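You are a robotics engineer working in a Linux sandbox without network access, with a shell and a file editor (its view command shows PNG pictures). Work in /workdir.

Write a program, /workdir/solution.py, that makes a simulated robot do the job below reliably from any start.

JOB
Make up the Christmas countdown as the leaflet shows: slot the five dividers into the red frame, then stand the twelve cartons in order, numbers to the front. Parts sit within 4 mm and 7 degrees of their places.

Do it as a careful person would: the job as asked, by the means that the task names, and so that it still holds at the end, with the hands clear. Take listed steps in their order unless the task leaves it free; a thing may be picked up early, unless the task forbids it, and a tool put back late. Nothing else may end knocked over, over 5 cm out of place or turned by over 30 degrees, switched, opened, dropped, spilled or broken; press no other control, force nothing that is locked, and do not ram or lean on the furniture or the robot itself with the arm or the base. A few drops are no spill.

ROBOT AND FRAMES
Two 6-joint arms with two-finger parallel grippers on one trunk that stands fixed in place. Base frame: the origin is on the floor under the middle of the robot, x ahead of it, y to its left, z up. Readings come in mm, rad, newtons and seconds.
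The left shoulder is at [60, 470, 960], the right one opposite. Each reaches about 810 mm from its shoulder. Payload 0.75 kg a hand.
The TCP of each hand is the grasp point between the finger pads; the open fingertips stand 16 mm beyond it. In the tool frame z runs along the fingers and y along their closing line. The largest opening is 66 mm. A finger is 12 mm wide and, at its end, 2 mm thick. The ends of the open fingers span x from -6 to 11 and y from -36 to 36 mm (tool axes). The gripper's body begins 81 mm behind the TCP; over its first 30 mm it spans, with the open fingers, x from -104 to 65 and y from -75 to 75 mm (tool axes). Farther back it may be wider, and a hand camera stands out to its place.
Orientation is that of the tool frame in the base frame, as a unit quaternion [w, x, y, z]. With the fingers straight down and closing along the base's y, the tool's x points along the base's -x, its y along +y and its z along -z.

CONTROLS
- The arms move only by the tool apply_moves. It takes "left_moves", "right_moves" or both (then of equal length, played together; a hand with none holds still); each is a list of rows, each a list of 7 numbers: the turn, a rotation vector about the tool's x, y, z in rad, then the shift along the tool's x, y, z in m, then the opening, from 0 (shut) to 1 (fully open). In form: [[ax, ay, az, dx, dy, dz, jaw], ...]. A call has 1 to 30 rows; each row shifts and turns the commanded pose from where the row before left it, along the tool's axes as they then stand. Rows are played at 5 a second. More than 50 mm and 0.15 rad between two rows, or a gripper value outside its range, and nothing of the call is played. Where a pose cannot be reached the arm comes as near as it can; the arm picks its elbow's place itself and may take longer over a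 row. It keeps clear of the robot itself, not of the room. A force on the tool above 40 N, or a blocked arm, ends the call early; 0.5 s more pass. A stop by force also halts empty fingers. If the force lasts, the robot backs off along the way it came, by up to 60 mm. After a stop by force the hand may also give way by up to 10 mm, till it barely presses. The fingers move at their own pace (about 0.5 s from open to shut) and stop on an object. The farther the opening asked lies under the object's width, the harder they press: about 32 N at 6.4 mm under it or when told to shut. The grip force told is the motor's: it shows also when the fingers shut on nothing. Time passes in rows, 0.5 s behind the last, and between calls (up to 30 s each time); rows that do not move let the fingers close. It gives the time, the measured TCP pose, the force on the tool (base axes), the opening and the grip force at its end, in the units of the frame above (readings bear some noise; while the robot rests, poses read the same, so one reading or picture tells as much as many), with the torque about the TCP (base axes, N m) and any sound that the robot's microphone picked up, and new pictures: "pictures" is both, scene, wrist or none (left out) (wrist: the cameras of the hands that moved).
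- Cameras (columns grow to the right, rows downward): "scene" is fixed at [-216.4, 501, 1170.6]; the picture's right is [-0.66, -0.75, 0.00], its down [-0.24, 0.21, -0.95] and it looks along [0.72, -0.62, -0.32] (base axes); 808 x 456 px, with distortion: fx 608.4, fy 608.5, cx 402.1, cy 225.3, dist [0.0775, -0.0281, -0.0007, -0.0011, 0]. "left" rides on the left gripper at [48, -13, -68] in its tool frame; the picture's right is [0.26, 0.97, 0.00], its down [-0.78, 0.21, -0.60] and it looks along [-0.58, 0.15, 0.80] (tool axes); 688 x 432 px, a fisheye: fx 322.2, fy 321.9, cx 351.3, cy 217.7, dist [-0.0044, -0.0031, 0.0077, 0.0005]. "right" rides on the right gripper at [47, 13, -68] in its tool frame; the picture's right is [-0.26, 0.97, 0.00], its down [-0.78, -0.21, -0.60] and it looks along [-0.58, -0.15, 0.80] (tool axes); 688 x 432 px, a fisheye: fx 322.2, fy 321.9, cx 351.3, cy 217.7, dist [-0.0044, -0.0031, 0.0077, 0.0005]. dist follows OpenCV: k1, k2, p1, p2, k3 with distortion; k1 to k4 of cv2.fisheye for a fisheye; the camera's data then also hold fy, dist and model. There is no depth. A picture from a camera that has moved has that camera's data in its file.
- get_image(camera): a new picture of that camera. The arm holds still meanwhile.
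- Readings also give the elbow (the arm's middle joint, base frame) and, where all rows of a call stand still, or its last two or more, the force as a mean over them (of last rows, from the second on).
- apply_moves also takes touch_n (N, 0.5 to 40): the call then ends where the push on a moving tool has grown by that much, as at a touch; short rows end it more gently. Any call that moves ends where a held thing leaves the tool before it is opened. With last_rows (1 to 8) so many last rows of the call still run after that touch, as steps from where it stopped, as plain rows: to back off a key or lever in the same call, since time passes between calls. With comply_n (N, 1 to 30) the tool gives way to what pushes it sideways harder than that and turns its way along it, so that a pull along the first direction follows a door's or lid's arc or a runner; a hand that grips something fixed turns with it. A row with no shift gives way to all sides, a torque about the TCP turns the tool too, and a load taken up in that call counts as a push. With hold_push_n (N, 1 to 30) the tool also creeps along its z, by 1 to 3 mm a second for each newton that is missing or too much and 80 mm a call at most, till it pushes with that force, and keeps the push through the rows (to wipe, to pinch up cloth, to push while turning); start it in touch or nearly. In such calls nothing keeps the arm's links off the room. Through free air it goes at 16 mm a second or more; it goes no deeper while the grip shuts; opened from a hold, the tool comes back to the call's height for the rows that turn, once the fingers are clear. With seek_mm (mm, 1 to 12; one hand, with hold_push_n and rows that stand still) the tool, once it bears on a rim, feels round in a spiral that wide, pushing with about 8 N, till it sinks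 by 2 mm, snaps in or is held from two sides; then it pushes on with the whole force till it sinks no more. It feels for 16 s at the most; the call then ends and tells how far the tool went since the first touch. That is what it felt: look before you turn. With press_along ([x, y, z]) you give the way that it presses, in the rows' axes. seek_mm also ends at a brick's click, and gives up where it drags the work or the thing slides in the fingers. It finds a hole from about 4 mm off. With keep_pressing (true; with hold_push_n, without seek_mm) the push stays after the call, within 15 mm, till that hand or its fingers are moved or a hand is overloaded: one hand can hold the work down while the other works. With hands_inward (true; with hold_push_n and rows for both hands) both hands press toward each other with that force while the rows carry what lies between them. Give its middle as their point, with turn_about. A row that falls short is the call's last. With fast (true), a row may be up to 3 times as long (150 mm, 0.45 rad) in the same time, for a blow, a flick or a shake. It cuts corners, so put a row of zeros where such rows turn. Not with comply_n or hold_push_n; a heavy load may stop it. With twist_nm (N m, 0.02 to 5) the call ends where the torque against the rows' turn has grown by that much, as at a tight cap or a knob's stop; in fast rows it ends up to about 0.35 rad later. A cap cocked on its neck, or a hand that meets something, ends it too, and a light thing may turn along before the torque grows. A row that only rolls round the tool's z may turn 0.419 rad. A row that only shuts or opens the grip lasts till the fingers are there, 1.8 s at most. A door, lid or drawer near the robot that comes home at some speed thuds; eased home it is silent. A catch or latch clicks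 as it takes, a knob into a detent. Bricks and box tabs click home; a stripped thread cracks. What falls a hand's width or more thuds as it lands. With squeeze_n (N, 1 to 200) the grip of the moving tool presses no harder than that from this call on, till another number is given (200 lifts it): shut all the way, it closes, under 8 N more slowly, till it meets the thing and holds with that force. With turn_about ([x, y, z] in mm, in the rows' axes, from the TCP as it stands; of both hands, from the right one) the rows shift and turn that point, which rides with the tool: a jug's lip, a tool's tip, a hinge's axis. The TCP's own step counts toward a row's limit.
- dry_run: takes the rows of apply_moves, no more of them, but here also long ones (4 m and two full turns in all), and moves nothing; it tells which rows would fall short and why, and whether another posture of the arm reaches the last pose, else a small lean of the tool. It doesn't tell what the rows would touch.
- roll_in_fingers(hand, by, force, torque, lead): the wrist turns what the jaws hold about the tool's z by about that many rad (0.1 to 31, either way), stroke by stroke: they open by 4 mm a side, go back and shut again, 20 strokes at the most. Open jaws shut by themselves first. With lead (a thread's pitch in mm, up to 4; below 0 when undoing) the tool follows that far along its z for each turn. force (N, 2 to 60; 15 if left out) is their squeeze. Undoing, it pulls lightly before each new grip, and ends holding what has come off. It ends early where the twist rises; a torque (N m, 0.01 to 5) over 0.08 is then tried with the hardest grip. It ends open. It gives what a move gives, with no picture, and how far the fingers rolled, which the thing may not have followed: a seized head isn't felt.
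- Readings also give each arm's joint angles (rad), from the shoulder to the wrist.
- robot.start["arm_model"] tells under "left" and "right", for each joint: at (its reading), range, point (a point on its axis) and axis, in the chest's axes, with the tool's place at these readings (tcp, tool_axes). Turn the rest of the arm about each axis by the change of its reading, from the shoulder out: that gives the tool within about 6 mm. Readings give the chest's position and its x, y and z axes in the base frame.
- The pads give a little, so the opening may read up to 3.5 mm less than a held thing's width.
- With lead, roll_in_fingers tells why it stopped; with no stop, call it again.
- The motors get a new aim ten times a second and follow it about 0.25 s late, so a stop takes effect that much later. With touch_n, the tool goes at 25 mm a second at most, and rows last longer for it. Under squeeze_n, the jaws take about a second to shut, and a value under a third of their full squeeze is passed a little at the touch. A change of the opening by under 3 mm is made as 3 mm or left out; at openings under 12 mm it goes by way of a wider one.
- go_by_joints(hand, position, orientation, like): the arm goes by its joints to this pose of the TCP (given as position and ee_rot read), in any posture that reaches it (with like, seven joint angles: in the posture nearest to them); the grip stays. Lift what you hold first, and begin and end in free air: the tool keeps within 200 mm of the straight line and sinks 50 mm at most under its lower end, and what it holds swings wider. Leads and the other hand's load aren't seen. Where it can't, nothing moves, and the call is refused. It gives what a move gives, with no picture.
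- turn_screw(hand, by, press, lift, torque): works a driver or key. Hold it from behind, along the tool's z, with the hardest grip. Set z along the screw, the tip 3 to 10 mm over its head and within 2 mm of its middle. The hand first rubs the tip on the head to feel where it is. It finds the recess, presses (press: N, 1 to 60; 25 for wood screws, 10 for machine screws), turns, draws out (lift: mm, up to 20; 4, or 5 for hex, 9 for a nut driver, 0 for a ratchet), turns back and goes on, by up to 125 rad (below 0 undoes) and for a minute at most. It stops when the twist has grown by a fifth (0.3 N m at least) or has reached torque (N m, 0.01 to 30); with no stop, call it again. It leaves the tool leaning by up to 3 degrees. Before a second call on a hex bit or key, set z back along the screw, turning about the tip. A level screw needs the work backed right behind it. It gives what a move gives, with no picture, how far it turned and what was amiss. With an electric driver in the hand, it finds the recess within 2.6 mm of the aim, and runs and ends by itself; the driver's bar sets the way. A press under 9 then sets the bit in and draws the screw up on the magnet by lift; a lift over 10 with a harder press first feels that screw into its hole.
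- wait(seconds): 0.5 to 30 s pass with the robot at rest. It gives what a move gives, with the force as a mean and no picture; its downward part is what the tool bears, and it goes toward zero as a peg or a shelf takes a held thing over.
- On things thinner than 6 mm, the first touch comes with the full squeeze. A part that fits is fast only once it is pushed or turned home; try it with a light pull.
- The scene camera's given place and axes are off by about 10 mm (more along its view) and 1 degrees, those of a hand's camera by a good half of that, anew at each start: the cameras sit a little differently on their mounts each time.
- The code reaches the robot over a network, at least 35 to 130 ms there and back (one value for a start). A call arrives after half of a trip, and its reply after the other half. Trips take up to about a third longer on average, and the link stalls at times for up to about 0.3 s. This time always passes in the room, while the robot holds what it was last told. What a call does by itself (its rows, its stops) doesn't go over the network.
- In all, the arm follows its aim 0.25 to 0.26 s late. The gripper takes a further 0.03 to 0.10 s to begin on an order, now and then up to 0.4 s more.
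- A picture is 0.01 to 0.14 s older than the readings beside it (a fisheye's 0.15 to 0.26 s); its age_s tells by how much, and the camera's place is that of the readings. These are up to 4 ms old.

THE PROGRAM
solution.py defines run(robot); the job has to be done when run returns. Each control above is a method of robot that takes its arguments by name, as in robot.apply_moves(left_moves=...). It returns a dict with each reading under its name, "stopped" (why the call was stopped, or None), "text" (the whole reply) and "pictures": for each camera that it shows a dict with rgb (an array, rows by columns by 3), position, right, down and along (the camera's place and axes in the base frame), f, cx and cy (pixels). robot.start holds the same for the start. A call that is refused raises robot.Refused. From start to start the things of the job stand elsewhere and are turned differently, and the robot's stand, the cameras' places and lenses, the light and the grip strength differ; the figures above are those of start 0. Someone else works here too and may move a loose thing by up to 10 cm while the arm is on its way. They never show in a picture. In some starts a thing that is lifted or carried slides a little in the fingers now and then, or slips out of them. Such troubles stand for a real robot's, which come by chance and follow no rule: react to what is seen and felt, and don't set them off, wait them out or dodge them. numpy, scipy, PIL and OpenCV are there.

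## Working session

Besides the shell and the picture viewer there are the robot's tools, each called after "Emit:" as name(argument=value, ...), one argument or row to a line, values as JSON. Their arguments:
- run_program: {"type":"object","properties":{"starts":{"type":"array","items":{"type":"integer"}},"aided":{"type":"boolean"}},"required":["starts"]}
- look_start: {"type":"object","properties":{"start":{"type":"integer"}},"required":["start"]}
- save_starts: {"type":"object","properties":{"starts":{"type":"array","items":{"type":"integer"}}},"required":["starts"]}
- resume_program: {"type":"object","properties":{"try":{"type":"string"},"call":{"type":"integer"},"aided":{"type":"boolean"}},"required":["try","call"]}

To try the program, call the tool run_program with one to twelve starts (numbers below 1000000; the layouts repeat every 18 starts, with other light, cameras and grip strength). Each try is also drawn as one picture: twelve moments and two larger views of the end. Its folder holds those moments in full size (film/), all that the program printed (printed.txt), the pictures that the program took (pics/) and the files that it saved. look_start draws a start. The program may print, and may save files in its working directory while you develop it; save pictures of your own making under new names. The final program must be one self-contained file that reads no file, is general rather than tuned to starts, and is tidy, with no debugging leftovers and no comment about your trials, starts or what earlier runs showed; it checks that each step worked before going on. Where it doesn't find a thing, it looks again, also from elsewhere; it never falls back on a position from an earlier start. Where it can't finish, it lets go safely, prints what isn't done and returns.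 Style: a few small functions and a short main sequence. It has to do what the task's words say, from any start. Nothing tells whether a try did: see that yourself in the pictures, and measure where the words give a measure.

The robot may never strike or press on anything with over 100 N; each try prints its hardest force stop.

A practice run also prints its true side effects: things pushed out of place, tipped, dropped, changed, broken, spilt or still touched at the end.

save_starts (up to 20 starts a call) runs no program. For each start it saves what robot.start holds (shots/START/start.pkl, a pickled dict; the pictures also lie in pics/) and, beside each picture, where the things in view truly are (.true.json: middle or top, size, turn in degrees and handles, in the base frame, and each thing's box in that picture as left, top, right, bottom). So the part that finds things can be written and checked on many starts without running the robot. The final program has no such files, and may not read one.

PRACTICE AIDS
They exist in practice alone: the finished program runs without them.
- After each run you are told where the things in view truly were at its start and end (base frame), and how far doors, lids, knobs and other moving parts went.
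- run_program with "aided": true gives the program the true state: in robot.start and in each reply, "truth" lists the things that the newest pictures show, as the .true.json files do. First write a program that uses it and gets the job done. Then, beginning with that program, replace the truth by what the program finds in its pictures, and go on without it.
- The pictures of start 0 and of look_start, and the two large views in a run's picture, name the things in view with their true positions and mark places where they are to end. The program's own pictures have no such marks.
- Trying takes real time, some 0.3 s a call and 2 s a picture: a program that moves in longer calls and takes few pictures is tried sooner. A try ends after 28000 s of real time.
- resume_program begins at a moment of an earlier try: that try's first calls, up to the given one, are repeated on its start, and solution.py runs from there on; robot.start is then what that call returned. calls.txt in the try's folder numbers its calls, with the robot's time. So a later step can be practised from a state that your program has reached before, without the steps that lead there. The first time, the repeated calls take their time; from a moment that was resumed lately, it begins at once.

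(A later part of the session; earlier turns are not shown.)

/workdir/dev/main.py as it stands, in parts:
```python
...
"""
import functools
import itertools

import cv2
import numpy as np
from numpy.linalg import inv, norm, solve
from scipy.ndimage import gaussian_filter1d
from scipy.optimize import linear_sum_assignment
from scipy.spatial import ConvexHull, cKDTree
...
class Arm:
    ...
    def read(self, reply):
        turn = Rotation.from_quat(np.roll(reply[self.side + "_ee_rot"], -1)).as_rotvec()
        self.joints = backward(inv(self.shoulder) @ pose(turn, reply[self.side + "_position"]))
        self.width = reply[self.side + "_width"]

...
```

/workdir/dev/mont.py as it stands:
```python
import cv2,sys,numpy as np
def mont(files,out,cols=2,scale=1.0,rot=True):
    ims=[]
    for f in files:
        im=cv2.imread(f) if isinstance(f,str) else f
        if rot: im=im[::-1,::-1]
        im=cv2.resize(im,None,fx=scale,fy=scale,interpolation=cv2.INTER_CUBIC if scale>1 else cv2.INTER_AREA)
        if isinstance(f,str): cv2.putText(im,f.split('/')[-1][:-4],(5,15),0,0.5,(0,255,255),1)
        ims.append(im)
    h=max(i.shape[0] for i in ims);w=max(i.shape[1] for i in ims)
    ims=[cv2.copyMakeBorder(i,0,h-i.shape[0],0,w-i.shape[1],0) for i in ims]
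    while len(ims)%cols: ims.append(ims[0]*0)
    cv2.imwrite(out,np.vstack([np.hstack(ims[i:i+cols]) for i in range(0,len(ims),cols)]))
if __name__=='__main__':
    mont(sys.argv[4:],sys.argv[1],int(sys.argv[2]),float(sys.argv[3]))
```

```bash
cd /workdir/dev && cat > show.py <<'E'
import sys,pickle,glob,cv2,numpy as np
from mont import mont
def overlay(rundir,v,s=1.0,draw=True):
    f=[f for f in glob.glob(f'{rundir}/pics/{v["call"]:03d}_*.png') if 'scene' not in f][0]
    im=cv2.resize(cv2.imread(f),None,fx=s,fy=s,interpolation=cv2.INTER_CUBIC)
    for px,met in (v.get('drawn',[]) if draw else []):
        for u,m in zip(px,met): cv2.circle(im,(int(round(((u[0]+.5)*s-.5)*8)),int(round(((u[1]+.5)*s-.5)*8))),5,(0,255,0) if m>.5 else (255,0,255),-1,cv2.LINE_AA,3)
    im=im[::-1,::-1].copy(); cv2.putText(im,f.split('/')[-1][:-4],(5,15),0,.5,(0,255,255)); return im
if __name__=='__main__':
    run=glob.glob(f'/workdir/runs/{int(sys.argv[1]):03d}_*')[0]
    L=pickle.load(open(run+'/log.pkl','rb')); V={v['call']:v for v in L['views']}
    cols,s=int(sys.argv[2]),float(sys.argv[3]); raw='raw' in sys.argv
    calls=[int(a) for a in sys.argv[4:] if a!='raw']
    mont([overlay(run,V.get(c,dict(call=c)),s,not raw) for c in calls],'/workdir/dev/a.png',cols,1,False)
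E
grep -v "   move" ../runs/007_start0/printed.txt | head -80 | cut -c1-200; ls ../runs/007_start0/pics | grep png | tr '\n' ' '
```

```text
[3 8] fingers left 66.0 0.87 [ 0.23  0.1  -0.04] [ 2.79  4.68 -6.23] [0.07 0.05 0.17]
[3 8] frame by colour [  0.     0.    -0.06 583.12  -2.91 739.29]
[3 8] frame left 0.78 [ 3.33 -3.21  1.03] [16.56 20.98 20.84] sd [26.25 27.81 28.43] [0.5  0.34 0.98]
[4 10] frame left 0.7 [-0.73  0.45 -0.  ] [-2.15 -1.59  2.86] sd [1.7  3.84 2.18] [0.23 0.15 0.46]
[4 10] fingers left 66.0 0.93 [ 0.23  0.08 -0.07] [ 2.76  4.65 -6.21] [0.05 0.04 0.13]
[5 12] frame left 0.87 [ 1.02 -0.15 -0.24] [6.48 1.15 0.07] sd [1.87 1.76 2.55] [0.17 0.1  0.2 ]
[5 12] fingers left 50.1 0.91 [ 0.24  0.06 -0.07] [ 2.72  4.7  -6.15] [0.05 0.04 0.12]
[6 17] frame left 0.58 [ 0.35 -0.24 -0.14] [-2.1  -9.72  2.9 ] sd [8.34 5.84 4.57] [0.1  0.28 0.22]
[6 17] fingers left 66.0 0.94 [ 0.27  0.04 -0.02] [ 2.79  4.76 -6.28] [0.04 0.04 0.11]
[7 19] frame left 0.46 [0.1  0.02 0.01] [0.09 0.23 0.36] sd [0.68 0.87 0.51] [0.16 0.24 0.28]
[7 19] fingers left 50.1 0.92 [0.29 0.03 0.01] [ 2.77  4.8  -6.28] [0.05 0.04 0.11]
[8 22] frame left 0.54 [0.5  0.18 0.02] [ 0.56 -2.54  0.88] sd [1.19 1.55 1.84] [0.19 0.19 0.38]
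[8 22] fingers left 66.0 0.86 [0.32 0.04 0.03] [ 2.8   4.79 -6.29] [0.04 0.04 0.11]
[10 30] frame left 0.56 [ 0.67  0.06 -0.1 ] [-0.37  5.27  3.06] sd [1.03 1.71 1.25] [0.15 0.17 0.33]
[10 30] fingers left 50.1 0.93 [0.33 0.04 0.03] [ 2.78  4.76 -6.12] [0.05 0.04 0.11]
[11 33] frame left 0.47 [ 0.05 -0.01 -0.02] [-0.27 -0.27 -0.09] sd [0.5  0.49 0.46] [0.18 0.13 0.32]
[11 33] fingers left 66.0 0.93 [0.31 0.05 0.  ] [ 2.78  4.69 -6.12] [0.04 0.04 0.1 ]
[13 43] frame right 0.45 [-2.82 -1.    3.02] [ 11.26 -50.86 -18.25] sd [26.16 26.26 28.4 ] [0.42 0.21 0.54]
[13 43] fingers right 66.0 0.96 [-0.22 -0.33  0.07] [ 1.19 -3.11 -1.96] [0.06 0.05 0.16]
[14 45] frame right 0.54 [-1.71 -3.58  2.31] [  4.08 -28.02  49.6 ] sd [24.88 25.89 28.46] [0.18 0.2  0.2 ]
[14 45] fingers right 50.1 0.94 [-0.22 -0.36  0.06] [ 1.15 -3.14 -1.94] [0.06 0.04 0.13]
[15 50] frame right 0.56 [0.01 1.85 2.28] [ 6.94 12.6  25.64] sd [10.33  9.76  5.85] [0.12 0.4  0.27]
[15 50] fingers right 66.0 0.93 [-0.22 -0.38  0.08] [ 1.19 -3.11 -1.93] [0.05 0.04 0.11]
[16 53] frame right 0.52 [-0.04  0.39  0.36] [1.57 3.   0.7 ] sd [1.28 2.15 0.87] [0.12 0.24 0.32]
[16 53] fingers right 50.1 0.95 [-0.2  -0.39  0.07] [ 1.17 -3.12 -1.87] [0.05 0.04 0.12]
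[17 56] frame right 0.47 [ 0.53 -0.18 -0.2 ] [-0.59 -3.36 -1.68] sd [2.1  2.15 3.6 ] [0.29 0.31 0.46]
[17 56] fingers right 66.0 0.94 [-0.18 -0.4   0.08] [ 1.16 -3.18 -1.89] [0.05 0.04 0.11]
[19 63] frame right 0.4 [ 1.16 -0.51 -1.02] [ 0.87 -1.91 -2.47] sd [1.39 2.34 2.13] [0.17 0.31 0.42]
[19 63] fingers right 50.1 0.91 [-0.17 -0.4   0.09] [ 1.11 -3.11 -1.76] [0.05 0.04 0.12]
[20 66] frame right 0.33 [0.22 2.09 0.46] [-0.47 -4.72 -9.51] sd [1.49 2.04 1.52] [0.24 0.22 0.49]
[20 66] fingers right 66.0 0.94 [-0.18 -0.4   0.12] [ 1.11 -3.04 -1.78] [0.04 0.04 0.11]
[21 70] frame right 0.51 [-0.41  0.47  0.4 ] [ 4.51  6.47 -3.04] sd [2.75 3.66 4.34] [0.77 0.35 0.79]
[22 72] frame right 0.48 [-0.08 -0.16 -0.26] [0.79 1.72 1.29] sd [2.76 1.43 1.57] [0.49 0.86 0.87]
[23 74] frame right 0.44 [0.42 0.38 0.29] [ 1.   -3.25 -4.09] sd [3.09 1.83 1.81] [0.5  0.85 1.14]
[24 77] frame right 0.43 [0.24 0.23 0.18] [ 2.43 -0.63 -2.95] sd [2.07 1.32 1.38] [0.37 0.38 0.68]
[25 81] frame right 0.5 [ 0.26 -0.51 -0.71] [-2.05 -2.04 -0.76] sd [2.   1.15 0.98] [0.29 0.6  0.59]
[26 83] frame right 0.46 [ 0.44 -0.06 -0.3 ] [ 2.15 -3.9  -1.22] sd [2.92 1.85 1.56] [0.38 0.95 0.74]
[27 85] frame right 0.48 [-0.79 -0.03 -0.25] [ 0.44  0.57 -0.12] sd [2.47 1.35 1.43] [0.51 0.76 0.71]
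[29 94] frame left 0.47 [ 0.25 -0.08 -0.06] [ 1.12 -1.56  0.39] sd [0.82 1.13 0.92] [0.37 0.33 0.4 ]
[30 97] frame left 0.46 [0.26 0.04 0.08] [ 1.43 -3.71 -0.37] sd [1.66 1.36 1.42] [0.37 0.62 0.56]
[31 99] frame left 0.62 [-0.6   0.36  0.19] [1.39 1.92 3.02] sd [2.05 1.28 1.2 ] [0.28 0.43 0.62]
[32 102] frame left 0.64 [0.04 0.1  0.05] [ 1.22 -0.25 -0.2 ] sd [0.57 0.55 0.57] [0.23 0.2  0.43]
[33 106] frame left 0.6 [ 0.04 -0.13  0.06] [-1.04  0.04  0.18] sd [0.75 0.64 0.7 ] [0.23 0.37 0.4 ]
[34 108] frame left 0.56 [-0.13 -0.12 -0.03] [ 0.06 -0.35 -0.11] sd [0.71 0.65 0.73] [0.3  0.53 0.45]
[35 110] frame left 0.41 [-0.13 -0.02  0.04] [-0.15  0.55 -0.59] sd [0.84 0.85 1.1 ] [0.32 0.44 0.51]
[35 110] candidate [-205.08  237.91   -0.  ] 0 support 0.35 [0.66 0.44 0.39] [-0.09 -0.09 -0.05]
[35 110] candidate [-153.34  239.31   -0.05] -1 support 0.34 [0.61 0.5  0.44] [-0.42 -0.32 -0.06]
[35 110] candidate [-90.69 -25.7   -0.23] 3 support 0.34 [0.42 0.33 0.46] [-0.04 -0.04 -0.03]
[35 110] candidate [-205.11  210.82    0.01] 0 support 0.33 [0.45 0.7  0.35] [-0.07 -0.06 -0.07]
[35 110] candidate [-227.65 -217.93    0.17] 1 support 0.33 [0.38 0.43 0.16] [-0.06 -0.07 -0.07]
[35 110] candidate [-232.45 -303.5    -0.15] -1 support 0.32 [0.27 0.32 0.35] [-0. -0. -0.]
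[35 110] candidate [-91.62  -2.25  -0.02] 0 support 0.31 [0.34 0.34 0.51] [-0.01 -0.01 -0.  ]
[35 110] candidate [-227.52 -328.55    0.11] -2 support 0.31 [0.25 0.31 0.14] [-0.   -0.01 -0.01]
[35 110] candidate [-205.34  276.79   -0.01] 0 support 0.31 [0.71 0.41 0.48] [-0.02 -0.02 -0.03]
[35 110] candidate [-243.99  276.47   -0.45] 0 support 0.30 [0.51 0.45 0.44] [-0.01 -0.01 -0.  ]
[35 110] candidate [-139.7   -22.65   -0.37] 1 support 0.30 [0.5  0.44 0.43] [-0.05 -0.05 -0.05]
[35 110] candidate [-153.26  267.86    0.02] -1 support 0.30 [0.55 0.51 0.36] [-0.27 -0.17 -0.03]
[35 110] candidate [-233.  -176.4    0.2] 0 support 0.30 [0.39 0.41 0.41] [-0.11 -0.08 -0.05]
[35 110] candidate [-226.99 -280.17   -0.06] -2 support 0.29 [0.36 0.24 0.33] [-0.05 -0.06 -0.05]
[35 110] candidate [-150.04  -46.58    0.33] -1 support 0.29 [0.49 0.48 0.37] [-0.22 -0.33 -0.12]
[35 110] candidate [-220.91  180.14   -0.01] 0 support 0.28 [0.53 0.56 0.31] [-0.02 -0.03 -0.03]
[35 110] assigned carton 2 (cream) (array([369.5, 172.4, 733.5]), 0.6) 0.34
[35 110] assigned carton 4 (pink) (array([385.1, 230.2, 733.5]), -0.0) 0.62
[35 110] assigned carton 7 (white) (array([384.8, 269.1, 733.2]), 0.3) 0.04
[35 110] assigned carton 12 (grey) (array([436.9, 231.7, 734.7]), -0.3) 0.53
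[35 110] candidate [-210.94 -248.88    0.08] -1 support 0.53 [0.48 0.91 0.53] 
[35 110] candidate [-216.46 -149.66    0.01] 0 support 0.45 [0.51 0.4  0.53] 
[35 110] candidate [-241.46  220.17   -0.16] -1 support 0.45 [0.63 0.14 0.27] 
[35 110] candidate [-246.27 -283.17    0.14] 0 support 0.41 [0.78 0.54 0.51] 
[35 110] candidate [-244.23 -378.24    0.03] -1 support 0.38 [0.55 0.79 0.  ] 
[35 110] candidate [-242.19 -182.01   -0.  ] -1 support 0.37 [0.74 0.51 0.39] 
[35 110] assigned long divider (array([ 380.8, -256.6,  736.6]), -0.5) 115745.15
[35 110] assigned long divider (array([ 345.6, -291. ,  736. ]), -0.3) 130937.79
[35 110] candidate [-219.02 -221.17    0.17] -2 support 0.50 [0.57 0.51 0.57] 
[35 110] candidate [-216.09 -146.13   -0.13] -1 support 0.47 [0.54 0.29 0.52] 
[35 110] candidate [-242.82  265.88    0.01] 2 support 0.44 [0.59 0.53 0.57] 
[35 110] candidate [-205.56  241.76   -0.  ] 0 support 0.44 [0.   0.56 0.  ] 
[35 110] candidate [-214.86 -298.9     0.02] 2 support 0.43 [0.34 0.39 0.56] 
[35 110] candidate [-128.39 -235.39    0.03] -1 support 0.41 [0.65 0.3  0.28] 
[35 110] candidate [-245.54 -214.28   -0.02] -1 support 0.40 [0.82 0.45 0.39] 
000_left.png 000_right.png 000_scene.png 003_left.png 005_left.png 006_left.png 007_left.png 009_left.png 010_left.png 014_left.png 015_left.png 018_right.png 019_right.png 021_right.png 023_right.png 024_right.png 028_right.png 029_right.png 030_right.png 032_right.png 033_right.png 034_right.png 036_right.png 037_right.png 039_right.png 042_left.png 043_left.png 045_left.png 046_left.png 047_left.png 049_left.png 050_left.png 
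```

```bash
cd /workdir/dev && head -12 ../runs/007_start0/calls.txt | cut -c1-200; python - <<'E'
s=open('show.py').read()
s=s.replace('''    f=[f for f in glob.glob(f'{rundir}/pics/{v["call"]:03d}_*.png') if 'scene' not in f][0]
''','''    f=files(rundir)[v['call']]
''').replace('def overlay','''import functools
@functools.cache
def load(rundir): return pickle.load(open(rundir+'/log.pkl','rb'))
@functools.cache
def files(rundir):
    fs=sorted(glob.glob(f'{rundir}/pics/*.png'),key=lambda f:int(f.split('/')[-1].split('_')[0])); fs=[f for f in fs if not f.split('/')[-1].startswith('000_')]
    return dict(zip([i for i,(n,k,r) in enumerate(load(rundir)['log']) if i and r.get('pictures')],fs))
def overlay''').replace("f.split('/')[-1][:-4],(5,15)","str(v['call'])+' '+f.split('/')[-1][:-4],(5,15)")
open('show.py','w').write(s)
E
python show.py 7 2 1.35 3 5 7 11 14 20
```

```text
1 1.8 s go_by_joints
2 3.3 s go_by_joints
3 8.1 s apply_moves
4 9.9 s apply_moves
5 12.0 s apply_moves
6 17.0 s apply_moves
7 19.0 s apply_moves
8 22.0 s apply_moves
9 28.7 s apply_moves
10 29.6 s apply_moves
11 33.1 s apply_moves
12 38.1 s apply_moves
```

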